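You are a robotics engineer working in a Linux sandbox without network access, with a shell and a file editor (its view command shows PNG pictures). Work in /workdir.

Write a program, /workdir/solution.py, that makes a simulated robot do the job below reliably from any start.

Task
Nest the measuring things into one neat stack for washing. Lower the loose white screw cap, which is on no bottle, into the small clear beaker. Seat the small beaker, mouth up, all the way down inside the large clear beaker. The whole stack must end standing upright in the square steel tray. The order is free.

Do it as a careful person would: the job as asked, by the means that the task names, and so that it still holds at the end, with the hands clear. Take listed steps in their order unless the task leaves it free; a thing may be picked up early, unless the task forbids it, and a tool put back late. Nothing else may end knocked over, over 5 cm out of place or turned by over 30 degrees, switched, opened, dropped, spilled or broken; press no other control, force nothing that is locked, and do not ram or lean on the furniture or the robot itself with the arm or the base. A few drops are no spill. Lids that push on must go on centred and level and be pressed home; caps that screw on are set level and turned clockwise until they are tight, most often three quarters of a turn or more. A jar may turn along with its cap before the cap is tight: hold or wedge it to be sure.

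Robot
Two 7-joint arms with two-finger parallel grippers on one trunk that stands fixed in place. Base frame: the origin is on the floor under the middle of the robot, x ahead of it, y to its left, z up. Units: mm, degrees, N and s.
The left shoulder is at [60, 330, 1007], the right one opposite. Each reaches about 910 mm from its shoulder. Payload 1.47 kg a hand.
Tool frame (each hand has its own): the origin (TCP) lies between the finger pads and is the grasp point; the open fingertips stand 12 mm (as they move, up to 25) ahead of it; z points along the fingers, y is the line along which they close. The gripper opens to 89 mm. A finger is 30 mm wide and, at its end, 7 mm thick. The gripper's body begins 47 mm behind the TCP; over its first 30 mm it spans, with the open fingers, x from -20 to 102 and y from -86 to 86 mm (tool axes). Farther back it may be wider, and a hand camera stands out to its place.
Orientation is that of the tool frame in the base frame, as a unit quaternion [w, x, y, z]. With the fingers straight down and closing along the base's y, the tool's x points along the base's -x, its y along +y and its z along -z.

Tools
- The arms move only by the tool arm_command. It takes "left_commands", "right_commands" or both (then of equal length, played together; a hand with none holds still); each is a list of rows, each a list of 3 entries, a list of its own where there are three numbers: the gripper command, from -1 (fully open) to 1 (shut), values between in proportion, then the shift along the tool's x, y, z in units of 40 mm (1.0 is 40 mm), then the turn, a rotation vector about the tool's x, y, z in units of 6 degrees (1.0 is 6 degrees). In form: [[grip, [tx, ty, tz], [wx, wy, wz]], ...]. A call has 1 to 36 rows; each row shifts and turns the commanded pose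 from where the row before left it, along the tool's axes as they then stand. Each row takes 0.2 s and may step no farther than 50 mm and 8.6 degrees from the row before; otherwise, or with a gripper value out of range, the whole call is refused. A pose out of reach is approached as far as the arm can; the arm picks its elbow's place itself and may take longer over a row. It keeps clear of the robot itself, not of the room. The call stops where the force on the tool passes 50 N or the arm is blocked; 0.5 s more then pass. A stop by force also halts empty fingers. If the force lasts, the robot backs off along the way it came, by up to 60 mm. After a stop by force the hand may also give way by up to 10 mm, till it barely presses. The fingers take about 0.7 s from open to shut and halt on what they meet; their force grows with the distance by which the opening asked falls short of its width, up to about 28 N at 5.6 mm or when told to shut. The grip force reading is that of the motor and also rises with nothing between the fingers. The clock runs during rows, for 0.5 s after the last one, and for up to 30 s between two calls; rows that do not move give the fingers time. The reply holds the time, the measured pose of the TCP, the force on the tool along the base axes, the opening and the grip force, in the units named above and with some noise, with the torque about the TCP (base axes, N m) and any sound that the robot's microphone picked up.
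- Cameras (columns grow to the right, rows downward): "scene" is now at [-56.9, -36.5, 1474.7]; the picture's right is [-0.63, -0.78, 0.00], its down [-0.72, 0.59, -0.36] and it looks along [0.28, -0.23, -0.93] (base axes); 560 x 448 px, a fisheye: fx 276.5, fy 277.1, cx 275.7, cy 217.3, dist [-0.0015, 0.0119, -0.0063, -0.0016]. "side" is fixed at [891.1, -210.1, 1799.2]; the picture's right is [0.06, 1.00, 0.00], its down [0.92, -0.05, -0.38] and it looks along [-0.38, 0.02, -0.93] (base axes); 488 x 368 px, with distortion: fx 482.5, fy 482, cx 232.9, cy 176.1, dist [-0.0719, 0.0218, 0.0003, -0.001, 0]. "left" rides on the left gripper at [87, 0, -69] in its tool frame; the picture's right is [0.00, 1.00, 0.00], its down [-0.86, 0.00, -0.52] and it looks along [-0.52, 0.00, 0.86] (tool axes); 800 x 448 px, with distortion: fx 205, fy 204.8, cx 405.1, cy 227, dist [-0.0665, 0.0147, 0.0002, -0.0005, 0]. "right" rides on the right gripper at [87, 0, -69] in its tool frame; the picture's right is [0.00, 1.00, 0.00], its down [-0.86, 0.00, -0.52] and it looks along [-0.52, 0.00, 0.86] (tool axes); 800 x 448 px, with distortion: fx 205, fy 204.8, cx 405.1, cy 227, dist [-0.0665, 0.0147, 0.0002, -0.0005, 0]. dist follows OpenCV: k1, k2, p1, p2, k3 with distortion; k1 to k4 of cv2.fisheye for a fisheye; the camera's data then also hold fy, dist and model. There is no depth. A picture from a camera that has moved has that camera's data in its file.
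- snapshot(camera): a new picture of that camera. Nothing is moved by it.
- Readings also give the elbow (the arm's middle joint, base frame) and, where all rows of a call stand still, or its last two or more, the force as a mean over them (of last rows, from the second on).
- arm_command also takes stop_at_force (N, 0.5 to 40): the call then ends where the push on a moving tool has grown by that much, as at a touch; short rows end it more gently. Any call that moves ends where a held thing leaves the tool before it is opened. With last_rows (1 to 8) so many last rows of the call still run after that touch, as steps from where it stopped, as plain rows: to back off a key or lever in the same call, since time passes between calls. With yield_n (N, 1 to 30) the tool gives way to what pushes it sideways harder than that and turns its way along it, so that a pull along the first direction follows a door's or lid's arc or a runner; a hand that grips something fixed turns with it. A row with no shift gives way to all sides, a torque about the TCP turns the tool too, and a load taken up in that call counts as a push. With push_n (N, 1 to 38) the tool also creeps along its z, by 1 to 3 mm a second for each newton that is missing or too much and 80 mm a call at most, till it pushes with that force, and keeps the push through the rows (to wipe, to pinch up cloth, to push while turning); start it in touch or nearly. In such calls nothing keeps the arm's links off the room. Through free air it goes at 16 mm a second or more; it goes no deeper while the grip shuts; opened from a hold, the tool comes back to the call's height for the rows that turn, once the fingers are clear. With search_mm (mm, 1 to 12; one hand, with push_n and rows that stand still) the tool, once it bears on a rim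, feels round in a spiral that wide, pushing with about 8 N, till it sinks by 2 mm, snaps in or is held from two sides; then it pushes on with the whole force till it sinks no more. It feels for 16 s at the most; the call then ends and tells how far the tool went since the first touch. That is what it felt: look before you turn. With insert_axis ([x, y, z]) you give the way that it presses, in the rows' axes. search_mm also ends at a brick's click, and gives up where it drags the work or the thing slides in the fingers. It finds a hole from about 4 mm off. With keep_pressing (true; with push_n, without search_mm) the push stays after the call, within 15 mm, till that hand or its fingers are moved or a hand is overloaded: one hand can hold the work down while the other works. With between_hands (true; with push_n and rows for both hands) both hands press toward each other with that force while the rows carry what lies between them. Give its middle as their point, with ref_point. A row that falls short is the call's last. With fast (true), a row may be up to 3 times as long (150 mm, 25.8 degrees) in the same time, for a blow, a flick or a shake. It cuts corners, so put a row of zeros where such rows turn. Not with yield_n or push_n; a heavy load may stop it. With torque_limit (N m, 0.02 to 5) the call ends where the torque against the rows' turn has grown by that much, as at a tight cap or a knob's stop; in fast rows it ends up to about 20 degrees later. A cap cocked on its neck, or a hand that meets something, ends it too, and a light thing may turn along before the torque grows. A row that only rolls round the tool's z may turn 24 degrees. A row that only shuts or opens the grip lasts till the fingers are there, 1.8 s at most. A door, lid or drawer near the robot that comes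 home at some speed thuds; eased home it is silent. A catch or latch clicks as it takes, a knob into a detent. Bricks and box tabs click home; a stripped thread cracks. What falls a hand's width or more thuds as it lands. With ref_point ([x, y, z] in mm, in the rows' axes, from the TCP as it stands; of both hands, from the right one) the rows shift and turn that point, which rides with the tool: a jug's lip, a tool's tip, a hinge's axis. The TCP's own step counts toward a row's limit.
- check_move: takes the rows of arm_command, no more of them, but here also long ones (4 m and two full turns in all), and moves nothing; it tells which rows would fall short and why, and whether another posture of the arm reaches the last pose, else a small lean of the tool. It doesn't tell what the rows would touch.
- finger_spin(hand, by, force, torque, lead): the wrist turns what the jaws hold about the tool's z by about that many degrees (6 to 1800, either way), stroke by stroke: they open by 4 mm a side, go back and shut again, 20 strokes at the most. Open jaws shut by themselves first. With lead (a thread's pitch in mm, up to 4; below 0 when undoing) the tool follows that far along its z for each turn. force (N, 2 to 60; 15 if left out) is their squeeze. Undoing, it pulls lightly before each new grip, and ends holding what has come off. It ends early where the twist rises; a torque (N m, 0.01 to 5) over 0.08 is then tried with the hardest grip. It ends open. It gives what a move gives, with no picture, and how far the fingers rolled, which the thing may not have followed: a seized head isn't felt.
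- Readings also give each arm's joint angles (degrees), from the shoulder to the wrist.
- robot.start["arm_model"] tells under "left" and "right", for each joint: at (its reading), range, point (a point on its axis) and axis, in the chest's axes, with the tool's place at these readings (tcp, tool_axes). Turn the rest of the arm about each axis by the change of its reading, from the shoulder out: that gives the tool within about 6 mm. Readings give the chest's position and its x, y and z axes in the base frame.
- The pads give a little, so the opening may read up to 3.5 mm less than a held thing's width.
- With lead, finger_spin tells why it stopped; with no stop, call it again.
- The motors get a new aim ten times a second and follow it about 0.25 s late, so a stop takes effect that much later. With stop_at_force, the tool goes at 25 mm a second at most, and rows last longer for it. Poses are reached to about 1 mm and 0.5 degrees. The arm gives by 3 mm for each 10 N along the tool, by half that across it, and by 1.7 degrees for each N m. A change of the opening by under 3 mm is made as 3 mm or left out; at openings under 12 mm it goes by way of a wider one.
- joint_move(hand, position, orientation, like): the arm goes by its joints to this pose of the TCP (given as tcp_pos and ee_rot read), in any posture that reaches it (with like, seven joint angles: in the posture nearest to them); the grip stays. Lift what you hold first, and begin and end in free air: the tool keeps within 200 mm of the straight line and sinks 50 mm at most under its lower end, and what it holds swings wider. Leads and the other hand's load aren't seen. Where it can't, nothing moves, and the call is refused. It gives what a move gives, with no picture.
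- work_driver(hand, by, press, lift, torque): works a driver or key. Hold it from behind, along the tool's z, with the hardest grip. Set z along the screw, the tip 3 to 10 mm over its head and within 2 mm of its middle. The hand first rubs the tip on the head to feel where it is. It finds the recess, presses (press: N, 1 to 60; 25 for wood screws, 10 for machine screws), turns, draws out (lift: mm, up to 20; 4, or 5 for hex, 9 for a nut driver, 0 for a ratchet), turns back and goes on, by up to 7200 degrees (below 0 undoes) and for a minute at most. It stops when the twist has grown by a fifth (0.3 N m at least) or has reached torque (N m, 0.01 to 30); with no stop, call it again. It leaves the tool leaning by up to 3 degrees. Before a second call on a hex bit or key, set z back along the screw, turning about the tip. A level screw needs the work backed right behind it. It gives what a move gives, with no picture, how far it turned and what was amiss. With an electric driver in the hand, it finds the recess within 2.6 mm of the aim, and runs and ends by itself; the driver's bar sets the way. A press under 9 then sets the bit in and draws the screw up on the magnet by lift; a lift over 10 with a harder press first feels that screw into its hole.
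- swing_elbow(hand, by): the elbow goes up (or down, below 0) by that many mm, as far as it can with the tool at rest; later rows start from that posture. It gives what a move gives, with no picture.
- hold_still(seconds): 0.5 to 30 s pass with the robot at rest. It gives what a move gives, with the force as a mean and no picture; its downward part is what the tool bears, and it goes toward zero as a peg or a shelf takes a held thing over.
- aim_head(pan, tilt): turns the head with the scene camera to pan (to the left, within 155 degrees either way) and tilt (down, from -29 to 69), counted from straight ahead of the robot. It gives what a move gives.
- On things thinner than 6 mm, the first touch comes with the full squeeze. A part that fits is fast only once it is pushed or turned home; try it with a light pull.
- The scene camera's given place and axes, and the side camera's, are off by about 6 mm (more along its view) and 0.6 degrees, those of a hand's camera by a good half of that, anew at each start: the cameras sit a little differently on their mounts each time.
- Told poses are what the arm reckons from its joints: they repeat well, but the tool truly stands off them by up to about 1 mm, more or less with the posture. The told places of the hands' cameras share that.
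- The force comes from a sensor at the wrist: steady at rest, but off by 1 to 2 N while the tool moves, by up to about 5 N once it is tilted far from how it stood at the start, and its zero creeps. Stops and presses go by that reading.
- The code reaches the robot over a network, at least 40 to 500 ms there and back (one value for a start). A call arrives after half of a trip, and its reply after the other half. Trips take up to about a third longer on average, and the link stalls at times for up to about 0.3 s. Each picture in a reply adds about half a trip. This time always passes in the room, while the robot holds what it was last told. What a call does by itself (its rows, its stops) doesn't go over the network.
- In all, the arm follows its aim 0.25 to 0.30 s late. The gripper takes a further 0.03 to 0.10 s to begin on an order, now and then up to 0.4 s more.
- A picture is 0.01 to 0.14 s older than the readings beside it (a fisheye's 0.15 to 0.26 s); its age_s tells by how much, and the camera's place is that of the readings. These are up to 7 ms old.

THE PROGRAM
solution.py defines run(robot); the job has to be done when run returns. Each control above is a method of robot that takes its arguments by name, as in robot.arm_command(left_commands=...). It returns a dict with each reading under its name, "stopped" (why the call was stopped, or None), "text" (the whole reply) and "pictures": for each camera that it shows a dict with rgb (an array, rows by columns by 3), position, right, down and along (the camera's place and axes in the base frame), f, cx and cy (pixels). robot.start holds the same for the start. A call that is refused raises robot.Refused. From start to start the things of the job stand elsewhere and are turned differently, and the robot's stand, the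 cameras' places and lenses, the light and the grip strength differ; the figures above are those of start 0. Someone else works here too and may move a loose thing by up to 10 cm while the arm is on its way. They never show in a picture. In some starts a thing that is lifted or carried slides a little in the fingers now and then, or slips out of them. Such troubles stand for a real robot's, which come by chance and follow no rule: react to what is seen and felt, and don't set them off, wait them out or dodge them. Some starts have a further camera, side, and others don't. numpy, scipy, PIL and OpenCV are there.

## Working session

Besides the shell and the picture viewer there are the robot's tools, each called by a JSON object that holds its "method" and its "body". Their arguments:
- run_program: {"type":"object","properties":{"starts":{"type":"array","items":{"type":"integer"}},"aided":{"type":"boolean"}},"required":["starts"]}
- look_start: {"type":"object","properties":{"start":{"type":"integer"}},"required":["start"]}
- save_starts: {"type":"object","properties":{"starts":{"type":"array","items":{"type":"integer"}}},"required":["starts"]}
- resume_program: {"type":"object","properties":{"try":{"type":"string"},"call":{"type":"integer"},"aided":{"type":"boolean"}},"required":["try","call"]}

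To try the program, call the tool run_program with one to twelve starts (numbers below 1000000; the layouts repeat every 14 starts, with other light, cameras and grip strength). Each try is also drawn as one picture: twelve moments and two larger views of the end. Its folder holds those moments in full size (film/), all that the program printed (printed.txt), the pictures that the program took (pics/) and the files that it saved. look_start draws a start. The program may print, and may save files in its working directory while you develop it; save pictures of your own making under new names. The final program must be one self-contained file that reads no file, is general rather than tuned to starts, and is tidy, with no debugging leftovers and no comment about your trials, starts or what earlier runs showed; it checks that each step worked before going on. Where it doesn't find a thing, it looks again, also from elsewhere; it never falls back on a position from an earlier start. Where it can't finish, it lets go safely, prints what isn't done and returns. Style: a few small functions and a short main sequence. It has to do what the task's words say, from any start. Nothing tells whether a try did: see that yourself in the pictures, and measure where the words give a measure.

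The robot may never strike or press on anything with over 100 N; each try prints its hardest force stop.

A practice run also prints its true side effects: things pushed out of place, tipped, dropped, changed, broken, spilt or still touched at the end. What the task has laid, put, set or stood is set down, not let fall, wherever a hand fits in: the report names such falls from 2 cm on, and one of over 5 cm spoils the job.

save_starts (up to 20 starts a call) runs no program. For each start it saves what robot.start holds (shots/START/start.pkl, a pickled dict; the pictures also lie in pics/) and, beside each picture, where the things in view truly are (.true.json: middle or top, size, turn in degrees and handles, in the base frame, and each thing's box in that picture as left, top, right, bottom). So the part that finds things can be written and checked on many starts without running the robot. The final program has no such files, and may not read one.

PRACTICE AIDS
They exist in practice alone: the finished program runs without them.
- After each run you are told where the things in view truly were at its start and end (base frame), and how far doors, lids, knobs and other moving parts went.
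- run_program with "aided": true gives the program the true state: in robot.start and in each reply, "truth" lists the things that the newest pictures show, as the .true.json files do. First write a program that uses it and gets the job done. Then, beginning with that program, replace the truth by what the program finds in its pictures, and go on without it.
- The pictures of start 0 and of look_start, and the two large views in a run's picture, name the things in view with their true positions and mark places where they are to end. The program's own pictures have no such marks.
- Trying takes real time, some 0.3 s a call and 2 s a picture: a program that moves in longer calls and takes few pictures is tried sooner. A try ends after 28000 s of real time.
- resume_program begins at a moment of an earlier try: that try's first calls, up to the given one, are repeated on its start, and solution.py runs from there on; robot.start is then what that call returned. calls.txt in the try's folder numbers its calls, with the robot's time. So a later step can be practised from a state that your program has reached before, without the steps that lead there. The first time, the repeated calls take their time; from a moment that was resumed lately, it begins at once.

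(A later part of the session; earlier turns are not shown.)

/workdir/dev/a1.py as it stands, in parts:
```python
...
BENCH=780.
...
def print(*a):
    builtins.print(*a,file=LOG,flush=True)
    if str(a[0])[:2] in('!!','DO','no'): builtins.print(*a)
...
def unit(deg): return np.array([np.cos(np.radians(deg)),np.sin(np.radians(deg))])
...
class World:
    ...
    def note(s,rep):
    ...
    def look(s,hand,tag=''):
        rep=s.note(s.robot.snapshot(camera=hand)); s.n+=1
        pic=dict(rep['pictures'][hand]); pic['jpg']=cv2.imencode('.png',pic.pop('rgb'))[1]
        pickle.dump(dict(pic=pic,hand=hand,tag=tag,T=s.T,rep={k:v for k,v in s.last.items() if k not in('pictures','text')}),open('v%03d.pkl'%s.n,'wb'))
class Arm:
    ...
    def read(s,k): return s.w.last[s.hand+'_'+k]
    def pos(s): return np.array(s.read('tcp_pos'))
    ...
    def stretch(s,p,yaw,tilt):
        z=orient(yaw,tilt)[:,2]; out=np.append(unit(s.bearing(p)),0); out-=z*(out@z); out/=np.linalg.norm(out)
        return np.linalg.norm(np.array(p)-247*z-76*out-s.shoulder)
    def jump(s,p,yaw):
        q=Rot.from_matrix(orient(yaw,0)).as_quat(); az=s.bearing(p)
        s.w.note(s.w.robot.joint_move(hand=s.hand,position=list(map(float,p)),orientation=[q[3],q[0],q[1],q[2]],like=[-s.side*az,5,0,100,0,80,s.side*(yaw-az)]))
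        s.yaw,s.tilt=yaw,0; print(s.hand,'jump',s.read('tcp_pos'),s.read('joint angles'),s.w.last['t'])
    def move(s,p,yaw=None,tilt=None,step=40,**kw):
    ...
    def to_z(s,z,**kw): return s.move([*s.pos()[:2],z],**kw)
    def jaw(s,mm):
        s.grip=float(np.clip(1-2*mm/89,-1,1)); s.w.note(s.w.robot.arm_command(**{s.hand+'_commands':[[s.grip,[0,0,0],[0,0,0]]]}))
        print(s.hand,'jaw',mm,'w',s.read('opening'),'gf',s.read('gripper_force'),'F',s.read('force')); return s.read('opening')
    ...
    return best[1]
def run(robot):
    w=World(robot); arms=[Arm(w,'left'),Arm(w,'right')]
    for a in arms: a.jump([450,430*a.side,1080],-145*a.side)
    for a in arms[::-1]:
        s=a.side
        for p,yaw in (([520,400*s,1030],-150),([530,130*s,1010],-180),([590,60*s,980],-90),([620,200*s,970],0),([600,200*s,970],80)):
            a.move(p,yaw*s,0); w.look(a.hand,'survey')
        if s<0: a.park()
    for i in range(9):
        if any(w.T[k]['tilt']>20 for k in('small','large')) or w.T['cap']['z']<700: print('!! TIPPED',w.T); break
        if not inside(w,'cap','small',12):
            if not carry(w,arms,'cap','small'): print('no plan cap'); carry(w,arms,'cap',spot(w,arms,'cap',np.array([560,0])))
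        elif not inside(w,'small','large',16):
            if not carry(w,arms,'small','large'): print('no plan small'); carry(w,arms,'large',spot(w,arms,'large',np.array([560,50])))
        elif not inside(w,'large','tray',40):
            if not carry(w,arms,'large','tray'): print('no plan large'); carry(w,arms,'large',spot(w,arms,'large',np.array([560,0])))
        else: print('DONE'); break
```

{"method": "run_program", "body": {"starts": [2,3,4,5,6,7,8,9,10,11,12,13], "aided": true}}

```text
start 2: the program ran to its end; ended at 117 s after 78 calls; force stops 0; side effects: none; picture: runs/006_start2/film.png
truly, at the start (base frame, mm): spare screw cap middle [725.0, 505.0, 789.0], turned 27.0 degrees; beaker small top [544.0, 369.0, 784.0], turned 19.0 degrees; small beaker middle [544.0, 369.0, 808.0], turned 19.0 degrees; beaker top [648.0, -4.0, 784.0], turned -129.0 degrees; large beaker middle [648.0, -4.0, 824.0], turned -129.0 degrees; drip tray top [639.0, -195.0, 784.0], turned 89.0 degrees; drip tray middle [639.0, -195.0, 791.0], turned 89.0 degrees
truly, at the end (base frame, mm): spare screw cap middle [639.0, -201.0, 801.0], turned -43.0 degrees; beaker small top [639.0, -202.0, 792.0], turned -29.0 degrees; small beaker middle [639.0, -202.0, 816.0], turned -29.0 degrees; beaker top [640.0, -196.0, 788.0], turned -144.0 degrees; large beaker middle [640.0, -196.0, 828.0], turned -144.0 degrees; drip tray top [639.0, -195.0, 784.0], turned 89.0 degrees; drip tray middle [639.0, -195.0, 791.0], turned 89.0 degrees; round bottle middle [858.0, 16.0, 799.0], turned 103.0 degrees; treatment pump middle [868.0, 19.0, 799.0], turned 103.0 degrees; stirring paddle middle [785.0, -508.0, 784.0], turned -87.0 degrees; overcap middle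 [803.0, 485.0, 914.0], turned -78.0 degrees; clear square bottle pump head middle [803.0, 485.0, 916.0], slid to -0.0 (shut 0.0, open 5.0); short treatment pump middle [803.0, 485.0, 848.0], turned -78.0 degrees; overcap middle [937.0, 34.0, 799.0], turned 103.0 degrees; square bottle middle [803.0, 485.0, 838.0], turned -78.0 degrees; round bottle middle [817.0, 161.0, 799.0], turned 2.0 degrees
truly, parts that move: clear square bottle pump head slides from 0 (shut) to 5 (open) mm: -0 at the start, -0 to -0 on the way, -0 at the end; clear lotion sample bottle pump head slides from 0 (shut) to 5 (open) mm: -0 at the start, -0 to -0 on the way, -0 at the end; clear round bottle pump head slides from 0 (shut) to 5 (open) mm: -0 at the start, -0 to -0 on the way, -0 at the end; brown slim bottle pump head slides from 0 (shut) to 5 (open) mm: -0 at the start, -0 to -0 on the way, -0 at the end; first spare pump head slides from 0 (shut) to 5 (open) mm: -0 at the start, -0 to -0 on the way, -0 at the end
!! MOVED late cap
DONE

start 3: the program ran to its end; ended at 103 s after 73 calls; force stops 0; side effects: none; picture: runs/006_start3/film.png
truly, at the start (base frame, mm): spare screw cap middle [585.0, 205.0, 789.0], turned -24.0 degrees; beaker small top [714.0, 177.0, 784.0], turned 136.0 degrees; small beaker middle [714.0, 177.0, 808.0], turned 136.0 degrees; beaker top [622.0, -73.0, 784.0], turned 107.0 degrees; large beaker middle [622.0, -73.0, 824.0], turned 107.0 degrees; drip tray top [750.0, -398.0, 784.0], turned -96.0 degrees
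truly, at the end (base frame, mm): spare screw cap middle [750.0, -404.0, 801.0], turned -39.0 degrees; beaker small top [751.0, -404.0, 792.0], turned 112.0 degrees; small beaker middle [751.0, -404.0, 816.0], turned 112.0 degrees; beaker top [750.0, -397.0, 788.0], turned 77.0 degrees; large beaker middle [750.0, -397.0, 828.0], turned 77.0 degrees; drip tray top [750.0, -398.0, 784.0], turned -96.0 degrees; drip tray middle [750.0, -398.0, 791.0], turned -96.0 degrees; stirring paddle middle [835.0, -716.0, 784.0], turned -87.0 degrees; scale tare key middle [1124.0, -420.0, 803.0], slid to -0.0 (shut 0.0, open 2.0); funnel middle [950.0, -732.0, 819.0], turned -60.0 degrees; round bottle middle [908.0, -34.0, 799.0], turned 103.0 degrees; clear square bottle pump head middle [853.0, 435.0, 916.0], slid to -0.0 (shut 0.0, open 5.0); short treatment pump middle [853.0, 435.0, 848.0], turned -78.0 degrees
truly, parts that move: clear square bottle pump head slides from 0 (shut) to 5 (open) mm: -0 at the start, -0 to -0 on the way, -0 at the end; clear round bottle pump head slides from 0 (shut) to 5 (open) mm: -0 at the start, -0 to -0 on the way, -0 at the end; scale tare key slides from 0 (shut) to 2 (open) mm: -0 at the start, -0 to -0 on the way, -0 at the end
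DONE

start 4: the program ran to its end; ended at 67 s after 51 calls; force stops 0; side effects: beaker small tipped; spare cap on the floor; picture: runs/006_start4/film.png
truly, at the start (base frame, mm): spare screw cap middle [579.0, 157.0, 789.0], turned -46.0 degrees; beaker small top [633.0, 378.0, 784.0], turned -34.0 degrees; small beaker middle [633.0, 378.0, 808.0], turned -34.0 degrees; beaker top [613.0, 279.0, 784.0], turned -79.0 degrees; large beaker middle [613.0, 279.0, 824.0], turned -79.0 degrees; drip tray top [612.0, -206.0, 784.0], turned -79.0 degrees; drip tray middle [612.0, -206.0, 791.0], turned -79.0 degrees
truly, at the end (base frame, mm): spare screw cap middle [135.0, 200.0, 16.0], turned -6.0 degrees; beaker small top [583.0, 370.0, 800.0], turned -119.0 degrees; small beaker middle [561.0, 381.0, 801.0], turned -119.0 degrees; beaker top [613.0, 279.0, 784.0], turned -79.0 degrees; large beaker middle [613.0, 279.0, 824.0], turned -79.0 degrees; drip tray top [612.0, -206.0, 784.0], turned -79.0 degrees; overcap middle [803.0, 435.0, 914.0], turned -78.0 degrees; clear square bottle pump head middle [803.0, 435.0, 916.0], slid to -0.0 (shut 0.0, open 5.0); short treatment pump middle [803.0, 435.0, 848.0], turned -78.0 degrees; square bottle middle [803.0, 435.0, 838.0], turned -78.0 degrees; slim bottle middle [895.0, 410.0, 854.0], turned -90.0 degrees; slim bottle middle [885.0, 475.0, 854.0], turned -90.0 degrees; medium treatment pump middle [890.0, 545.0, 864.0], turned -90.0 degrees; slim bottle middle [890.0, 545.0, 854.0], turned -90.0 degrees; round bottle middle [817.0, 111.0, 799.0], turned 2.0 degrees; overcap middle [806.0, 687.0, 797.0], turned 2.0 degrees
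truly, parts that move: clear square bottle pump head slides from 0 (shut) to 5 (open) mm: -0 at the start, -0 to -0 on the way, -0 at the end; clear round bottle pump head slides from 0 (shut) to 5 (open) mm: -0 at the start, -0 to -0 on the way, -0 at the end; brown slim bottle pump head slides from 0 (shut) to 5 (open) mm: -0 at the start, -0 to -0 on the way, -0 at the end; first spare pump head slides from 0 (shut) to 5 (open) mm: -0 at the start, -0 to -0 on the way, -0 at the end
!! LOST small
!! TIPPED {'cap': {'xy': array([135., 200.]), 'z': 16.0, 'tilt': 55, 'yaw': -6.0, 'foot': -4.0}, 'small': {'xy': array([561., 381.]), 'z': 801.0, 'tilt': 88, 'yaw': -119.0, 'foot': 778.0}, 'large': {'xy': array([613., 279.]), 'z': 824.0, 'tilt': 0, 'yaw': -79.0, 'foot': 780.0}, 'tray': {'xy': array([ 612., -206.]), 'z': 784.0, 'tilt': 0, 'yaw': -79.0, 'foot': 780}}

start 5: the program ran to its end; ended at 109 s after 71 calls; force stops 0; side effects: none; picture: runs/006_start5/film.png
truly, at the start (base frame, mm): spare screw cap middle [645.0, 414.0, 789.0], turned -128.0 degrees; beaker small top [528.0, 70.0, 784.0], turned 71.0 degrees; small beaker middle [528.0, 70.0, 808.0], turned 71.0 degrees; beaker top [672.0, 317.0, 784.0], turned -141.0 degrees; large beaker middle [672.0, 317.0, 824.0], turned -141.0 degrees; drip tray top [620.0, -138.0, 784.0], turned -57.0 degrees
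truly, at the end (base frame, mm): spare screw cap middle [619.0, -144.0, 801.0], turned -39.0 degrees; beaker small top [620.0, -145.0, 792.0], turned 60.0 degrees; small beaker middle [620.0, -145.0, 816.0], turned 60.0 degrees; beaker top [620.0, -139.0, 788.0], turned -170.0 degrees; large beaker middle [620.0, -139.0, 828.0], turned -170.0 degrees; drip tray top [620.0, -138.0, 784.0], turned -57.0 degrees; drip tray middle [620.0, -138.0, 791.0], turned -57.0 degrees; round bottle middle [858.0, 16.0, 799.0], turned 103.0 degrees; treatment pump middle [868.0, 19.0, 799.0], turned 103.0 degrees; clear round bottle pump head middle [939.0, 35.0, 799.0], slid to -0.0 (shut 0.0, open 5.0); overcap middle [937.0, 34.0, 799.0], turned 103.0 degrees; round bottle middle [817.0, 161.0, 799.0], turned 2.0 degrees; round bottle middle [855.0, 161.0, 799.0], turned 2.0 degrees; round bottle middle [893.0, 162.0, 799.0], turned 1.0 degrees; stirring paddle middle [785.0, -525.0, 784.0], turned -87.0 degrees
truly, parts that move: clear square bottle pump head slides from 0 (shut) to 5 (open) mm: -0 at the start, -0 to -0 on the way, -0 at the end; clear round bottle pump head slides from 0 (shut) to 5 (open) mm: -0 at the start, -0 to -0 on the way, -0 at the end
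DONE

start 6: the program ran to its end; ended at 179 s after 114 calls; force stops 0; side effects: beaker small is still touched; picture: runs/006_start6/film.png
truly, at the start (base frame, mm): spare screw cap middle [674.0, 403.0, 789.0], turned 5.0 degrees; beaker small top [591.0, 241.0, 784.0], turned 102.0 degrees; small beaker middle [591.0, 241.0, 808.0], turned 102.0 degrees; beaker top [719.0, -8.0, 784.0], turned -95.0 degrees; large beaker middle [719.0, -8.0, 824.0], turned -95.0 degrees; drip tray top [646.0, -271.0, 784.0], turned 91.0 degrees
truly, at the end (base frame, mm): spare screw cap middle [502.0, 408.0, 888.0], turned 9.0 degrees; beaker small top [500.0, 408.0, 879.0], turned 120.0 degrees; small beaker middle [500.0, 409.0, 903.0], turned 120.0 degrees; beaker top [602.0, 39.0, 784.0], turned -87.0 degrees; large beaker middle [602.0, 39.0, 824.0], turned -87.0 degrees; drip tray top [646.0, -271.0, 784.0], turned 91.0 degrees; overcap middle [803.0, 435.0, 914.0], turned -78.0 degrees; clear square bottle pump head middle [803.0, 435.0, 916.0], slid to -0.0 (shut 0.0, open 5.0); short treatment pump middle [803.0, 435.0, 848.0], turned -78.0 degrees; square bottle middle [803.0, 435.0, 838.0], turned -78.0 degrees; drip tray middle [646.0, -271.0, 791.0], turned 91.0 degrees; slim bottle middle [885.0, 475.0, 854.0], turned -90.0 degrees; slim bottle middle [895.0, 410.0, 854.0], turned -90.0 degrees; medium treatment pump middle [890.0, 545.0, 864.0], turned -90.0 degrees; slim bottle middle [890.0, 545.0, 854.0], turned -90.0 degrees
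truly, parts that move: clear square bottle pump head slides from 0 (shut) to 5 (open) mm: -0 at the start, -0 to -0 on the way, -0 at the end; clear round bottle pump head slides from 0 (shut) to 5 (open) mm: -0 at the start, -0 to -0 on the way, -0 at the end; brown slim bottle pump head slides from 0 (shut) to 5 (open) mm: -0 at the start, -0 to -0 on the way, -0 at the end; first spare pump head slides from 0 (shut) to 5 (open) mm: -0 at the start, -0 to -0 on the way, -0 at the end
no plan small
!! LOST large
no plan small
!! MOVED small
!! MOVED small
!! MOVED small
!! MOVED small

start 7: the program ran to its end; ended at 150 s after 87 calls; force stops 0; side effects: none; picture: runs/006_start7/film.png
truly, at the start (base frame, mm): spare screw cap middle [664.0, 324.0, 789.0], turned 22.0 degrees; beaker small top [617.0, -61.0, 784.0], turned 49.0 degrees; small beaker middle [617.0, -61.0, 808.0], turned 49.0 degrees; beaker top [703.0, 29.0, 784.0], turned -74.0 degrees; large beaker middle [703.0, 29.0, 824.0], turned -74.0 degrees; drip tray top [622.0, -319.0, 784.0], turned 10.0 degrees; drip tray middle [622.0, -319.0, 791.0], turned 10.0 degrees
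truly, at the end (base frame, mm): spare screw cap middle [617.0, -326.0, 801.0], turned -5.0 degrees; beaker small top [617.0, -325.0, 792.0], turned 54.0 degrees; small beaker middle [617.0, -325.0, 816.0], turned 54.0 degrees; beaker top [622.0, -318.0, 788.0], turned -111.0 degrees; large beaker middle [622.0, -318.0, 828.0], turned -111.0 degrees; drip tray top [622.0, -319.0, 784.0], turned 10.0 degrees; drip tray middle [622.0, -319.0, 791.0], turned 10.0 degrees; round bottle middle [858.0, -34.0, 799.0], turned 103.0 degrees; short treatment pump middle [803.0, 435.0, 848.0], turned -78.0 degrees; square bottle middle [803.0, 435.0, 838.0], turned -78.0 degrees; treatment pump middle [868.0, -31.0, 799.0], turned 103.0 degrees; stirring paddle middle [785.0, -705.0, 784.0], turned -87.0 degrees
truly, parts that move: clear square bottle pump head slides from 0 (shut) to 5 (open) mm: -0 at the start, -0 to -0 on the way, -0 at the end; clear round bottle pump head slides from 0 (shut) to 5 (open) mm: -0 at the start, -0 to -0 on the way, -0 at the end
no plan small
DONE

start 8: the program ran to its end; ended at 61 s after 33 calls; force stops 0; side effects: none; picture: runs/006_start8/film.png
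truly, at the start (base frame, mm): spare screw cap middle [682.0, 421.0, 789.0], turned 20.0 degrees; beaker small top [635.0, 303.0, 784.0], turned 22.0 degrees; small beaker middle [635.0, 303.0, 808.0], turned 22.0 degrees; beaker top [654.0, 146.0, 784.0], turned -19.0 degrees; large beaker middle [654.0, 146.0, 824.0], turned -19.0 degrees; drip tray top [685.0, -177.0, 784.0], turned -107.0 degrees; overcap middle [853.0, 535.0, 914.0], turned -78.0 degrees; clear square bottle pump head middle [853.0, 535.0, 916.0], slid to -0.0 (shut 0.0, open 5.0); short treatment pump middle [853.0, 535.0, 848.0], turned -78.0 degrees
truly, at the end (base frame, mm): spare screw cap middle [846.0, 350.0, 789.0], turned 147.0 degrees; beaker small top [635.0, 303.0, 784.0], turned 22.0 degrees; small beaker middle [635.0, 303.0, 808.0], turned 22.0 degrees; beaker top [654.0, 146.0, 784.0], turned -19.0 degrees; large beaker middle [654.0, 146.0, 824.0], turned -19.0 degrees; drip tray top [685.0, -177.0, 784.0], turned -107.0 degrees; overcap middle [853.0, 535.0, 914.0], turned -78.0 degrees; clear square bottle pump head middle [853.0, 535.0, 916.0], slid to -0.0 (shut 0.0, open 5.0); short treatment pump middle [853.0, 535.0, 848.0], turned -78.0 degrees; square bottle middle [853.0, 535.0, 838.0], turned -78.0 degrees; slim bottle middle [945.0, 510.0, 854.0], turned -90.0 degrees; round bottle middle [867.0, 211.0, 799.0], turned 2.0 degrees; slim bottle middle [935.0, 575.0, 854.0], turned -90.0 degrees; round bottle middle [905.0, 211.0, 799.0], turned 2.0 degrees; brown slim bottle pump head middle [940.0, 645.0, 948.0], slid to -0.0 (shut 0.0, open 5.0); overcap middle [940.0, 645.0, 946.0], turned -90.0 degrees
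truly, parts that move: clear square bottle pump head slides from 0 (shut) to 5 (open) mm: -0 at the start, -0 to -0 on the way, -0 at the end; clear lotion sample bottle pump head slides from 0 (shut) to 5 (open) mm: -0 at the start, -0 to -0 on the way, -0 at the end; brown slim bottle pump head slides from 0 (shut) to 5 (open) mm: -0 at the start, -0 to -0 on the way, -0 at the end
!! LOST cap
no plan cap
no plan cap
no plan cap
no plan cap
no plan cap
no plan cap
no plan cap
no plan cap

start 9: the program ran to its end; ended at 124 s after 71 calls; force stops 0; side effects: none; picture: runs/006_start9/film.png
truly, at the start (base frame, mm): spare screw cap middle [717.0, 191.0, 789.0], turned -93.0 degrees; beaker small top [631.0, 8.0, 784.0], turned 18.0 degrees; small beaker middle [631.0, 8.0, 808.0], turned 18.0 degrees; beaker top [622.0, 276.0, 784.0], turned 26.0 degrees; large beaker middle [622.0, 276.0, 824.0], turned 26.0 degrees; drip tray top [615.0, -196.0, 784.0], turned -106.0 degrees; drip tray middle [615.0, -196.0, 791.0], turned -106.0 degrees
truly, at the end (base frame, mm): spare screw cap middle [610.0, -205.0, 801.0], turned 157.0 degrees; beaker small top [613.0, -205.0, 792.0], turned -3.0 degrees; small beaker middle [613.0, -205.0, 816.0], turned -3.0 degrees; beaker top [614.0, -197.0, 788.0], turned -16.0 degrees; large beaker middle [614.0, -197.0, 828.0], turned -16.0 degrees; drip tray top [615.0, -196.0, 784.0], turned -106.0 degrees; drip tray middle [615.0, -196.0, 791.0], turned -106.0 degrees; round bottle middle [858.0, 16.0, 799.0], turned 103.0 degrees; treatment pump middle [868.0, 19.0, 799.0], turned 103.0 degrees; clear round bottle pump head middle [939.0, 35.0, 799.0], slid to -0.0 (shut 0.0, open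 5.0); overcap middle [937.0, 34.0, 799.0], turned 103.0 degrees; stirring paddle middle [785.0, -562.0, 784.0], turned -87.0 degrees; round bottle middle [817.0, 161.0, 799.0], turned 2.0 degrees
truly, parts that move: clear square bottle pump head slides from 0 (shut) to 5 (open) mm: -0 at the start, -0 to -0 on the way, -0 at the end; clear round bottle pump head slides from 0 (shut) to 5 (open) mm: -0 at the start, -0 to -0 on the way, -0 at the end
DONE

start 10: the program ran to its end; ended at 112 s after 71 calls; force stops 0; side effects: none; picture: runs/006_start10/film.png
truly, at the start (base frame, mm): spare screw cap middle [666.0, 253.0, 789.0], turned 47.0 degrees; beaker small top [594.0, 299.0, 784.0], turned 175.0 degrees; small beaker middle [594.0, 299.0, 808.0], turned 175.0 degrees; beaker top [663.0, 118.0, 784.0], turned -114.0 degrees; large beaker middle [663.0, 118.0, 824.0], turned -114.0 degrees; drip tray top [631.0, -193.0, 784.0], turned -49.0 degrees; drip tray middle [631.0, -193.0, 791.0], turned -49.0 degrees
truly, at the end (base frame, mm): spare screw cap middle [628.0, -205.0, 801.0], turned -98.0 degrees; beaker small top [630.0, -202.0, 792.0], turned 135.0 degrees; small beaker middle [630.0, -202.0, 816.0], turned 135.0 degrees; beaker top [630.0, -194.0, 788.0], turned -138.0 degrees; large beaker middle [630.0, -194.0, 828.0], turned -138.0 degrees; drip tray top [631.0, -193.0, 784.0], turned -49.0 degrees; drip tray middle [631.0, -193.0, 791.0], turned -49.0 degrees; round bottle middle [858.0, 16.0, 799.0], turned 103.0 degrees; treatment pump middle [868.0, 19.0, 799.0], turned 103.0 degrees; clear round bottle pump head middle [939.0, 35.0, 799.0], slid to -0.0 (shut 0.0, open 5.0); overcap middle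 [937.0, 34.0, 799.0], turned 103.0 degrees; round bottle middle [817.0, 161.0, 799.0], turned 2.0 degrees; stirring paddle middle [736.0, -610.0, 784.0], turned -87.0 degrees; round bottle middle [855.0, 161.0, 799.0], turned 2.0 degrees
truly, parts that move: clear square bottle pump head slides from 0 (shut) to 5 (open) mm: -0 at the start, -0 to -0 on the way, -0 at the end; clear round bottle pump head slides from 0 (shut) to 5 (open) mm: -0 at the start, -0 to -0 on the way, -0 at the end
DONE

start 11: the program ran to its end; ended at 105 s after 71 calls; force stops 0; side effects: none; picture: runs/006_start11/film.png
truly, at the start (base frame, mm): spare screw cap middle [570.0, 359.0, 789.0], turned 82.0 degrees; beaker small top [600.0, 165.0, 784.0], turned -70.0 degrees; small beaker middle [600.0, 165.0, 808.0], turned -70.0 degrees; beaker top [697.0, 250.0, 784.0], turned 109.0 degrees; large beaker middle [697.0, 250.0, 824.0], turned 109.0 degrees; drip tray top [617.0, -164.0, 784.0], turned 26.0 degrees; drip tray middle [617.0, -164.0, 791.0], turned 26.0 degrees
truly, at the end (base frame, mm): spare screw cap middle [615.0, -170.0, 801.0], turned 57.0 degrees; beaker small top [616.0, -168.0, 792.0], turned -85.0 degrees; small beaker middle [616.0, -168.0, 816.0], turned -85.0 degrees; beaker top [615.0, -163.0, 788.0], turned 86.0 degrees; large beaker middle [615.0, -163.0, 828.0], turned 86.0 degrees; drip tray top [617.0, -164.0, 784.0], turned 26.0 degrees; drip tray middle [617.0, -164.0, 791.0], turned 26.0 degrees; round bottle middle [858.0, 16.0, 799.0], turned 103.0 degrees; treatment pump middle [868.0, 19.0, 799.0], turned 103.0 degrees; stirring paddle middle [785.0, -473.0, 784.0], turned -87.0 degrees; clear round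 bottle pump head middle [939.0, 35.0, 799.0], slid to -0.0 (shut 0.0, open 5.0); overcap middle [937.0, 34.0, 799.0], turned 103.0 degrees; round bottle middle [817.0, 161.0, 799.0], turned 2.0 degrees; round bottle middle [855.0, 161.0, 799.0], turned 2.0 degrees; funnel middle [900.0, -488.0, 819.0], turned -60.0 degrees
truly, parts that move: clear square bottle pump head slides from 0 (shut) to 5 (open) mm: -0 at the start, -0 to -0 on the way, -0 at the end; clear lotion sample bottle pump head slides from 0 (shut) to 5 (open) mm: -0 at the start, -0 to -0 on the way, -0 at the end; clear round bottle pump head slides from 0 (shut) to 5 (open) mm: -0 at the start, -0 to -0 on the way, -0 at the end; brown slim bottle pump head slides from 0 (shut) to 5 (open) mm: -0 at the start, -0 to -0 on the way, -0 at the end
DONE

start 12: the program ran to its end; ended at 152 s after 91 calls; force stops 0; side effects: none; picture: runs/006_start12/film.png
truly, at the start (base frame, mm): spare screw cap middle [667.0, 226.0, 789.0], turned 107.0 degrees; beaker small top [656.0, 138.0, 784.0], turned -73.0 degrees; small beaker middle [656.0, 138.0, 808.0], turned -73.0 degrees; beaker top [702.0, -28.0, 784.0], turned 164.0 degrees; large beaker middle [702.0, -28.0, 824.0], turned 164.0 degrees; drip tray top [658.0, -259.0, 784.0], turned -169.0 degrees
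truly, at the end (base frame, mm): spare screw cap middle [657.0, -267.0, 801.0], turned 53.0 degrees; beaker small top [657.0, -266.0, 792.0], turned -109.0 degrees; small beaker middle [657.0, -266.0, 816.0], turned -109.0 degrees; beaker top [658.0, -260.0, 788.0], turned 146.0 degrees; large beaker middle [658.0, -260.0, 828.0], turned 146.0 degrees; drip tray top [658.0, -259.0, 784.0], turned -169.0 degrees; drip tray middle [658.0, -259.0, 791.0], turned -169.0 degrees; stirring paddle middle [785.0, -538.0, 784.0], turned -87.0 degrees; round bottle middle [858.0, 16.0, 799.0], turned 103.0 degrees; overcap middle [803.0, 485.0, 914.0], turned -78.0 degrees; clear square bottle pump head middle [803.0, 485.0, 916.0], slid to -0.0 (shut 0.0, open 5.0); short treatment pump middle [803.0, 485.0, 848.0], turned -78.0 degrees; funnel middle [900.0, -553.0, 819.0], turned -60.0 degrees; treatment pump middle [868.0, 19.0, 799.0], turned 103.0 degrees; square bottle middle [803.0, 485.0, 838.0], turned -78.0 degrees; clear round bottle pump head middle [939.0, 35.0, 799.0], slid to -0.0 (shut 0.0, open 5.0)
truly, parts that move: clear square bottle pump head slides from 0 (shut) to 5 (open) mm: -0 at the start, -0 to -0 on the way, -0 at the end; clear round bottle pump head slides from 0 (shut) to 5 (open) mm: -0 at the start, -0 to -0 on the way, -0 at the end; brown slim bottle pump head slides from 0 (shut) to 5 (open) mm: -0 at the start, -0 to -0 on the way, -0 at the end
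no plan small
DONE

start 13: the program ran to its end; ended at 104 s after 71 calls; force stops 0; side effects: none; picture: runs/006_start13/film.png
truly, at the start (base frame, mm): spare screw cap middle [540.0, 424.0, 789.0], turned -5.0 degrees; beaker small top [613.0, 234.0, 784.0], turned -107.0 degrees; small beaker middle [613.0, 234.0, 808.0], turned -107.0 degrees; beaker top [573.0, 104.0, 784.0], turned 120.0 degrees; large beaker middle [573.0, 104.0, 824.0], turned 120.0 degrees; drip tray top [564.0, -122.0, 784.0], turned 176.0 degrees; overcap middle [753.0, 435.0, 914.0], turned -78.0 degrees; clear square bottle pump head middle [753.0, 435.0, 916.0], slid to -0.0 (shut 0.0, open 5.0); short treatment pump middle [753.0, 435.0, 848.0], turned -78.0 degrees; square bottle middle [753.0, 435.0, 838.0], turned -78.0 degrees; overcap middle [840.0, 545.0, 946.0], turned -90.0 degrees; brown slim bottle pump head middle [840.0, 545.0, 948.0], slid to -0.0 (shut 0.0, open 5.0); medium treatment pump middle [840.0, 545.0, 864.0], turned -90.0 degrees; slim bottle middle [835.0, 475.0, 854.0], turned -90.0 degrees; slim bottle middle [845.0, 410.0, 854.0], turned -90.0 degrees; drip tray middle [564.0, -122.0, 791.0], turned 176.0 degrees
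truly, at the end (base frame, mm): spare screw cap middle [566.0, -134.0, 801.0], turned -65.0 degrees; beaker small top [565.0, -132.0, 792.0], turned -145.0 degrees; small beaker middle [565.0, -132.0, 816.0], turned -145.0 degrees; beaker top [563.0, -123.0, 788.0], turned 100.0 degrees; large beaker middle [563.0, -123.0, 828.0], turned 100.0 degrees; drip tray top [564.0, -122.0, 784.0], turned 176.0 degrees; drip tray middle [564.0, -122.0, 791.0], turned 176.0 degrees; round bottle middle [808.0, -34.0, 799.0], turned 103.0 degrees; treatment pump middle [818.0, -31.0, 799.0], turned 103.0 degrees; round bottle middle [767.0, 111.0, 799.0], turned 2.0 degrees; round bottle middle [805.0, 111.0, 799.0], turned 2.0 degrees; clear round bottle pump head middle [889.0, -15.0, 799.0], slid to -0.0 (shut 0.0, open 5.0); overcap middle [887.0, -16.0, 799.0], turned 103.0 degrees; stirring paddle middle [735.0, -461.0, 784.0], turned -87.0 degrees; round bottle middle [843.0, 112.0, 799.0], turned 1.0 degrees; round bottle middle [880.0, 114.0, 799.0], turned -179.0 degrees
truly, parts that move: clear square bottle pump head slides from 0 (shut) to 5 (open) mm: -0 at the start, -0 to -0 on the way, -0 at the end; brown slim bottle pump head slides from 0 (shut) to 5 (open) mm: -0 at the start, -0 to -0 on the way, -0 at the end; clear round bottle pump head slides from 0 (shut) to 5 (open) mm: -0 at the start, -0 to -0 on the way, -0 at the end; first spare pump head slides from 0 (shut) to 5 (open) mm: -0 at the start, -0 to -0 on the way, -0 at the end
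DONE
```

```bash
cd /workdir; c() { sed -e 's/ q \[[^]]*\]//' -e 's/err \[[^]]*\]//' | cut -c1-210; }; for s in 4 6 8; do echo "--- $s"; grep -B12 -A1 "LOST" runs/006_start$s/log.txt | c; done; echo; grep -h "rel " runs/006_start{2,3,5,7,9,10,11,12,13}/log.txt | awk '{printf "%s ", $0; if (NR%3==0) print ""}' | sed 's/  */ /g' | head -34
```

```text
--- 4
== carry small large left 0 -130.2115334496864 -140.2691543684812
left -> [ 632.  378.  945. -130.    0.]  F [0.2, 0.1, -0.2] w 33.3 t 58.3 
left -> [ 621.  388.  945. -130.    0.]  F [0.0, -0.5, 0.3] w 24.4 t 59.1 
left -> [ 621.  388.  872. -130.    0.]  F [-0.3, 0.1, 0.4] w 24.4 t 60.1 
left -> [ 621.  388.  849. -130.    0.]  F [0.0, 0.1, -0.1] w 24.4 t 62.1 
left jaw 0 w 10.9 gf 22.9 F [0.3, -0.1, 0.5]
      true cap [624.0, 384.0, 799.0] tilt 5
      true small [623.0, 382.0, 813.0] tilt 2
left -> [ 621.  388.  945. -130.    0.]  F [-0.1, 0.0, -0.2] w 2.0 t 64.9 
      true cap [606.0, 390.0, 815.0] tilt 107
      true small [603.0, 392.0, 819.0] tilt 44
      rel small [ -16.9    4.2 -163.2] tilt 44
!! LOST small
      true cap [135.0, 200.0, 16.0] tilt 55
--- 6
      true small [471.0, 429.0, 1007.0] tilt 2
left -> [ 450  430 1050  -90    0]  F [-0.3, 0.0, -0.7] w 15.2 t 128.3 
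right -> [600.  38. 930. 169.   0.]  F [0.1, 0.1, 0.0] w 88.8 t 132.5 
right -> [600.  38. 904. 169.   0.]  F [0.1, 0.1, 0.0] w 88.8 t 134.5 
right -> [600.  38. 856. 169.   0.]  F [0.4, 0.2, 0.0] w 88.8 t 138.7 
right jaw 0 w 70.0 gf 27.8 F [0.3, 0.2, 0.2]
      true large [600.0, 38.0, 883.0] tilt 0
right -> [600.  38. 915. 169.   0.]  F [0.2, 0.2, -0.7] w 70.0 t 141.9 
      rel large [ -0.7   0.7 -75.5] tilt 0
      true large [631.0, -86.0, 824.0] tilt 0
right -> [ 646. -271.  915.  141.    0.]  F [0.3, 0.1, -0.2] w 0.0 t 144.7 stopped in row 9 (right hand): the held thing left the tool; the commanded pose is now the measured one
      rel large [   1.    71.4 -135.9] tilt 0
!! LOST large
right jaw 89 w 88.8 gf 0.1 F [0.4, 0.0, -0.2]
--- 8
left -> [590  60 980 -90   0]  F [-0.1, -0.4, 0.2] w 88.9 t 38.6 
left -> [620 200 970   0   0]  F [-0.2, -0.2, -0.2] w 88.9 t 42.2 
left -> [600 200 970  80   0]  F [-0.4, 0.4, 0.2] w 88.9 t 45.6 
== carry cap small left 0 -66.67654929255707 -137.6884357526785
left -> [682. 421. 935. -67.   0.]  F [0.0, 0.1, -0.5] w 50.0 t 50.7 
left -> [682. 421. 834. -67.   0.]  F [0.2, 0.3, -0.1] w 50.0 t 52.4 
left -> [682. 421. 817. -67.   0.]  F [-0.1, 0.1, -0.2] w 50.0 t 54.6 
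left jaw 0 w 27.4 gf 23.4 F [-0.1, 0.1, -0.2]
      true cap [872.0, 344.0, 799.0] tilt 5
left -> [681. 422. 935. -67.   0.]  F [-0.1, 0.1, -0.1] w 0.0 t 58.8 stopped in row 6 (left hand): the held thing left the tool; the commanded pose is now the measured one
      true cap [867.0, 343.0, 797.0] tilt 111
      rel cap [ 185.1  -78.5 -156.1] tilt 111
!! LOST cap
      true cap [846.0, 350.0, 789.0] tilt 180

 rel cap [ -0.5 0.3 -37.7] tilt 1 rel cap [ -0.7 -0.3 -38.3] tilt 0 rel cap [ -0.6 -0.2 -38.5] tilt 0 
 rel cap [ -0.7 0.3 -38.3] tilt 0 rel small [ 12.2 -10. -69.3] tilt 1 rel small [ 4.2 -15.4 -69.4] tilt 1 
 rel small [ 4.6 -15.1 -69.5] tilt 1 rel large [ 0. -0.1 -76.3] tilt 0 rel large [ 0.2 -0.5 -76.5] tilt 0 
 rel large [ 0.1 -0.9 -76.7] tilt 0 rel cap [ -0.3 0.3 -36.5] tilt 0 rel cap [ -0.2 -0.1 -36.9] tilt 0 
 rel cap [ 0. 0.2 -36.2] tilt 0 rel cap [ 0.2 0.4 -36.6] tilt 0 rel small [ 7.9 -12.3 -70.6] tilt 3 
 rel small [ 9.6 -11.3 -76.2] tilt 3 rel small [ 9.7 -11.8 -74.9] tilt 2 rel large [ -0.6 0.1 -74.7] tilt 1 
 rel large [ -1.1 0.4 -75.7] tilt 0 rel large [ 0. 0.6 -75.5] tilt 0 rel cap [ -0.7 -0.3 -37.1] tilt 0 
 rel cap [ -1.6 -0.5 -37.4] tilt 0 rel cap [ -2.3 0.1 -37.1] tilt 0 rel cap [ -1.6 0. -37.2] tilt 0 
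 rel small [ 3.1 -15.6 -69.3] tilt 2 rel small [ 7.7 -12.5 -70.3] tilt 2 rel small [ 8.3 -13.3 -69.6] tilt 2 
 rel large [ -1. -1.1 -77.3] tilt 1 rel large [ -0.6 -0.7 -76.5] tilt 0 rel large [ -1.3 -0.9 -77.3] tilt 0 
 rel cap [ -0.7 0.5 -36.5] tilt 0 rel cap [ -1.7 -0.3 -37.3] tilt 0 rel cap [ -1. -0.2 -37.2] tilt 0 
 rel cap [ -1.2 0.1 -37.1] tilt 0 rel large [ 1.3 -0.8 -73.7] tilt 0 rel large [ 0.7 -1.5 -75.4] tilt 1 
 rel large [ 1. -0.8 -75. ] tilt 0 rel small [-11.5 -10. -69.7] tilt 1 rel small [ -2.7 -15.5 -69.7] tilt 2 
 rel small [ -2.2 -16. -69.3] tilt 1 rel large [ -0.1 0.3 -76.5] tilt 0 rel large [ 0.1 -0.4 -76.1] tilt 0 
 rel large [ 0.2 0.2 -76.2] tilt 0 rel cap [ -0.6 -2.7 -34.5] tilt 0 rel cap [ -1.7 -0.8 -35.2] tilt 0 
 rel cap [ -2.1 -1. -35.8] tilt 0 rel cap [ -1.9 -0.7 -35.4] tilt 0 rel small [ 3.5 -15.6 -71.9] tilt 2 
 rel small [ 9.5 -13.2 -78.2] tilt 1 rel small [ 9.5 -13. -77.1] tilt 0 rel large [ 0.1 -1.1 -75.2] tilt 1 
 rel large [ -1.3 -1.5 -74.4] tilt 1 rel large [ -0.6 -1.7 -74.8] tilt 0 rel cap [ 0.3 -0.8 -36.3] tilt 0 
 rel cap [ -1. 0.1 -37.1] tilt 0 rel cap [ -0.9 -0.1 -36.4] tilt 0 rel cap [ -0.5 -0.2 -36.7] tilt 1 
 rel small [ 10. -11.8 -68.8] tilt 1 rel small [ 6.9 -13.6 -68.3] tilt 2 rel small [ 6.5 -15.1 -68.2] tilt 1 
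 rel large [ 0.1 -0.3 -75.1] tilt 1 rel large [ -0.7 -0.4 -76. ] tilt 0 rel large [ 0.6 -0.2 -75.9] tilt 0 
 rel cap [ -0.7 0.2 -36.2] tilt 0 rel cap [ -0.1 0.7 -35.9] tilt 0 rel cap [ 0. 0.5 -36.4] tilt 0 
 rel cap [ -0.2 0.6 -36.1] tilt 0 rel small [ 6.9 -13.4 -69.2] tilt 2 rel small [ 8.5 -11.6 -69.5] tilt 2 
 rel small [ 8. -12. -68.8] tilt 2 rel large [ 0.4 0.9 -76.1] tilt 0 rel large [ -1.7 1.5 -78.1] tilt 2 
 rel large [ -1.4 1.2 -78.4] tilt 2 rel cap [ 0. 0. -35.6] tilt 1 rel cap [ -0.4 0.6 -34.8] tilt 0 
 rel cap [ 0.6 0.6 -36.1] tilt 0 rel cap [ 0.1 0.2 -35.8] tilt 0 rel large [ -0.2 0.2 -75.2] tilt 0 
 rel large [ 0. 0.1 -76.4] tilt 0 rel large [ 0.6 0.2 -75.8] tilt 0 rel small [ 7.3 -14.1 -68.8] tilt 1 
 rel small [ 4. -16.1 -69. ] tilt 1 rel small [ 4.3 -15.4 -69.2] tilt 1 rel large [ 0.5 -0.2 -74.4] tilt 0 
 rel large [ 0.6 0.2 -75.9] tilt 0 rel large [ -0.1 -0.3 -76.3] tilt 0 rel cap [ 0.3 0.7 -37. ] tilt 1 
 rel cap [ 0.1 0.2 -37.4] tilt 0 rel cap [ 0.1 0.5 -37.5] tilt 0 rel cap [ -0.5 0.6 -37.7] tilt 0 
 rel small [ 8.8 -12.9 -69.4] tilt 2 rel small [ 5.9 -14.5 -69.4] tilt 1 rel small [ 5.6 -15. -69.3] tilt 1 
 rel large [ 0.2 0.5 -77. ] tilt 1 rel large [ 0.3 -0.4 -77.2] tilt 0 rel large [ 0.6 0.2 -76.5] tilt 0 
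```

```bash
cd /workdir; c() { sed -e 's/ q \[[^]]*\]//' -e 's/err \[[^]]*\]//' | cut -c1-170; }; grep -B22 -m1 "MOVED small" runs/006_start6/log.txt | c;  grep -B5 -m1 "MOVED late" runs/006_start2/log.txt | c
```

```text
right -> [ 630. -158.  930.  151.    0.]  F [0.5, 0.2, -0.1] w 88.8 t 147.8 
right -> [631. -86. 930. 158.   0.]  F [1.0, 0.1, 0.2] w 88.8 t 148.9 
right -> [631. -86. 904. 158.   0.]  F [0.2, 0.2, -0.2] w 88.8 t 150.3 
right -> [631. -86. 856. 158.   0.]  F [0.3, 0.2, -0.1] w 88.8 t 154.0 
right jaw 0 w 69.6 gf 27.7 F [0.5, 0.1, 0.1]
      true large [632.0, -86.0, 882.0] tilt 1
right -> [630. -85. 915. 158.   0.]  F [0.1, 0.1, -0.5] w 69.6 t 157.0 
      rel large [  1.   -1.  -77.2] tilt 1
      true large [600.0, 40.0, 882.0] tilt 0
right -> [600.  40. 915. 169.   0.]  F [0.3, 0.1, -0.3] w 69.6 t 159.4 
      rel large [  0.9   0.1 -76.8] tilt 0
      true large [602.0, 39.0, 824.0] tilt 0
right -> [600.  40. 851. 169.   0.]  F [0.5, 0.2, 0.3] w 69.6 t 163.7 stopped in row 16 (right hand): the force on the tool changed by as much as was asked; the commanded
      rel large [  1.3   0.  -77. ] tilt 0
right jaw 89 w 88.4 gf 0.0 F [0.4, 0.2, 0.0]
right -> [601.  39. 930. 169.   0.]  F [0.0, -0.2, -0.5] w 88.4 t 166.9 
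== carry small large left 0 -121.45682335755525 -163.23136753893124
right -> [600.  39. 960. 169.   0.]  F [0.1, 0.1, -0.1] w 88.4 t 168.3 
right -> [ 450 -430 1050   90    0]  F [0.5, 0.5, 0.0] w 88.4 t 171.6 
      true cap [479.0, 422.0, 888.0] tilt 2
      true small [478.0, 423.0, 903.0] tilt 2
left -> [ 458.  437.  945. -121.    0.]  F [-0.2, -0.1, -0.4] w 24.0 t 173.6 
!! MOVED small
left -> [600 200 970  80   0]  F [-0.2, 0.1, 0.0] w 88.8 t 40.7 
== carry cap small left 10 14.743562836470735 4.6068552730737915
left -> [725. 505. 935.  15.  10.]  F [0.0, 0.2, -0.4] w 50.0 t 43.5 
      true cap [736.0, 597.0, 789.0] tilt 0
left -> [725. 505. 834.  15.  10.]  F [-0.2, 0.0, -0.1] w 50.0 t 45.8 
!! MOVED late cap
```

```bash
cd /workdir; c() { sed -e 's/ q \[[^]]*\]//' | cut -c1-190; }; grep -A26 -m1 "== carry small" runs/006_start6/log.txt | c; grep -h -A3 "rel small" runs/006_start{2,3,5,7,9,10,11,12,13}/log.txt | grep -A1 "jaw 15" | c | head -30
```

```text
== carry small large left 0 -144.51480687686887 -163.23744553816726
right -> [599.  40. 960.  34.  10.] err [ 0.1 -0.2 -0.7] F [0.9, 0.5, -0.6] w 88.8 t 96.6 
right -> [ 450 -430 1050   90    0] err [0.7 1.3 3.8] F [0.3, -0.1, -0.1] w 88.8 t 100.8 
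left -> [ 582.  254.  945. -145.    0.] err [-0.4  0.5  0. ] F [0.0, -0.2, -0.5] w 23.6 t 103.9 
left -> [ 582.  254.  872. -145.    0.] err [0.7 0.6 0.7] F [0.1, 0.5, 0.1] w 23.6 t 105.3 
left -> [ 582.  254.  849. -145.    0.] err [ 0.1 -1.5 -1.2] F [-0.1, -0.1, -0.4] w 23.6 t 108.3 
      true cap [593.0, 238.0, 793.0] tilt 1
      true small [592.0, 238.0, 808.0] tilt 1
left jaw 0 w 10.0 gf 27.6 F [0.0, -0.2, 0.8]
      true cap [592.0, 238.0, 889.0] tilt 2
      true small [591.0, 239.0, 905.0] tilt 2
left -> [ 582.  252.  945. -145.    0.] err [-0.7  0.4 -0.7] F [-0.1, 0.0, -0.8] w 10.0 t 111.2 
      rel small [  9.5 -13.5 -68.3] tilt 2
      true cap [602.0, 32.0, 889.0] tilt 2
      true small [602.0, 32.0, 904.0] tilt 2
left -> [ 598.   48.  945. -163.    0.] err [-0.1  0.9  1.6] F [-0.3, 0.0, -0.3] w 10.0 t 114.1 
      rel small [  3.6 -17.  -71.6] tilt 2
      true cap [602.0, 31.0, 797.0] tilt 2
      true small [602.0, 31.0, 813.0] tilt 2
left -> [ 598.   48.  848. -163.    0.] err [ 0.6 -0.   7.2] F [-0.2, 0.3, 0.4] w 10.0 t 120.1 stopped in row 25 (left hand): the force on the tool changed by as much as was asked; the comma
      rel small [  3.9 -17.1 -71. ] tilt 2
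      true cap [603.0, 26.0, 798.0] tilt 2
      true small [602.0, 28.0, 813.0] tilt 2
left jaw 15 w 15.2 gf 0.1 F [-0.1, 0.0, -0.4]
      true cap [603.0, 26.0, 887.0] tilt 2
      true small [602.0, 28.0, 903.0] tilt 2
left -> [ 597.   48.  945. -163.    0.] err [ 0.3 -0.6 -0.2] F [-0.5, -0.2, -0.9] w 15.2 t 123.3 
left jaw 15 w 14.4 gf 0.1 F [-0.1, 0.0, 0.2]
left -> [ 644.    4.  945. -165.    0.] err [-0.1  1.1 -0.4] F [0.0, -0.4, -0.3] w 14.8 t 91.0 
--
left jaw 15 w 14.4 gf 0.1 F [0.2, -0.1, 0.0]
left -> [ 617.  -67.  945. -141.    0.] err [-0.2 -0.4 -0.2] F [0.3, 0.1, 0.0] w 14.4 t 77.4 
--
left jaw 15 w 14.3 gf 0.0 F [0.1, 0.0, 0.3]
left -> [ 676.  252.  945. -143.    0.] err [ 0.6 -0.1  0.2] F [0.2, -0.3, 0.0] w 14.3 t 85.3 
--
right jaw 15 w 14.8 gf 0.1 F [0.4, 0.1, -0.4]
right -> [603.  46. 945. 169.   0.] err [ 0.3 -0.4 -0.2] F [0.4, -0.1, -0.5] w 14.8 t 126.0 
--
left jaw 15 w 15.3 gf 0.0 F [0.8, 0.1, -0.2]
left -> [ 618.  282.  945. -140.    0.] err [-0.3  0.  -0.2] F [0.9, -0.3, -0.7] w 15.3 t 95.4 
--
left jaw 15 w 14.9 gf 0.1 F [-0.1, -0.5, 0.2]
left -> [ 659.  125.  945. -155.    0.] err [-0.1  0.4 -0.5] F [-0.2, -0.3, -0.2] w 14.9 t 86.7 
--
left jaw 15 w 14.4 gf 0.0 F [0.1, -0.5, 0.5]
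left -> [ 693.  256.  945. -142.    0.] err [-0.4  0.   0.9] F [-0.2, -0.3, -0.1] w 14.4 t 80.9 
--
left jaw 15 w 14.7 gf 0.0 F [-0.1, -0.1, 0.1]
left -> [ 599.   48.  945. -163.    0.] err [ 0.3 -0.2 -0.3] F [-0.2, 0.2, 0.2] w 14.7 t 121.7 
--
left jaw 15 w 14.4 gf 0.2 F [0.4, -0.1, 0.2]
```

```bash
cd /workdir; python3 - <<'E'
s=open('dev/a1.py').read()
s=s[:s.index('def run(robot)')]
open('dev/alib.py','w').write(s)
E
cat > dev/e3.py <<'E'
def watch(w,k,n=8):
    out=[]
    for i in range(n):
        w.note(w.robot.check_move(left_commands=[[0,[0,0,0],[0,0,0]]]))
        t=w.T[k]; out.append((*t['xy'].astype(int).tolist(),int(t['z']),t['tilt']))
    return out
def run(robot):
    w=World(robot); a=Arm(w,'left'); a.jump([450,430,1080],-145)
    Arm(w,'right').jump([450,-430,1080],145)
    spot=np.array([590,400.])
    for h in (15,30,60,60,60,90,120,120):
        xy=w.T['cap']['xy']; t=w.T['cap']
        if t['z']<700 or a.stretch([*xy,935],-135,0)>640: break
        yaw=-135
        if 30<t['tilt']<150: yaw=(t['yaw']+180)%180-180; print('!! side',t)
        a.grip=1-2*50/89
        a.move([*xy,935],yaw,0); w.look('left','over cap'); a.to_z(BENCH+12+24.8,step=10,stop_at_force=3); w.look('left','near cap'); a.jaw(0); a.to_z(BENCH+45)
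        a.move([*spot,BENCH+37+h],-135); a.jaw(40); o=watch(w,'cap'); w.note(robot.hold_still(seconds=2)); 
        print('!! cap',h,o[::2],watch(w,'cap',1))
        a.to_z(935); w.look('left','dropped cap')
    for h in (10,25,50,75,95,95):
        xy=w.T['small']['xy']; t=w.T['small']
        if t['tilt']>10: break
        yaw=-135; a.grip=1-2*24/89
        a.move([*(xy+15.6*unit(yaw-90)),945],yaw,0); a.to_z(870); a.to_z(BENCH+56-20+24.8,step=5,stop_at_force=3); print('!! pinch',a.jaw(0),a.pos()); a.to_z(BENCH+70)
        a.move([600,270,BENCH+61+h]); print('!! tilt',w.T['small']); a.jaw(22); o=watch(w,'small'); w.note(robot.hold_still(seconds=2)); 
        print('!! small',h,o[::2],watch(w,'small',1))
        a.to_z(945); w.look('left','dropped small')
E
cat dev/alib.py dev/e3.py > solution.py
```

```text
(no output)
```

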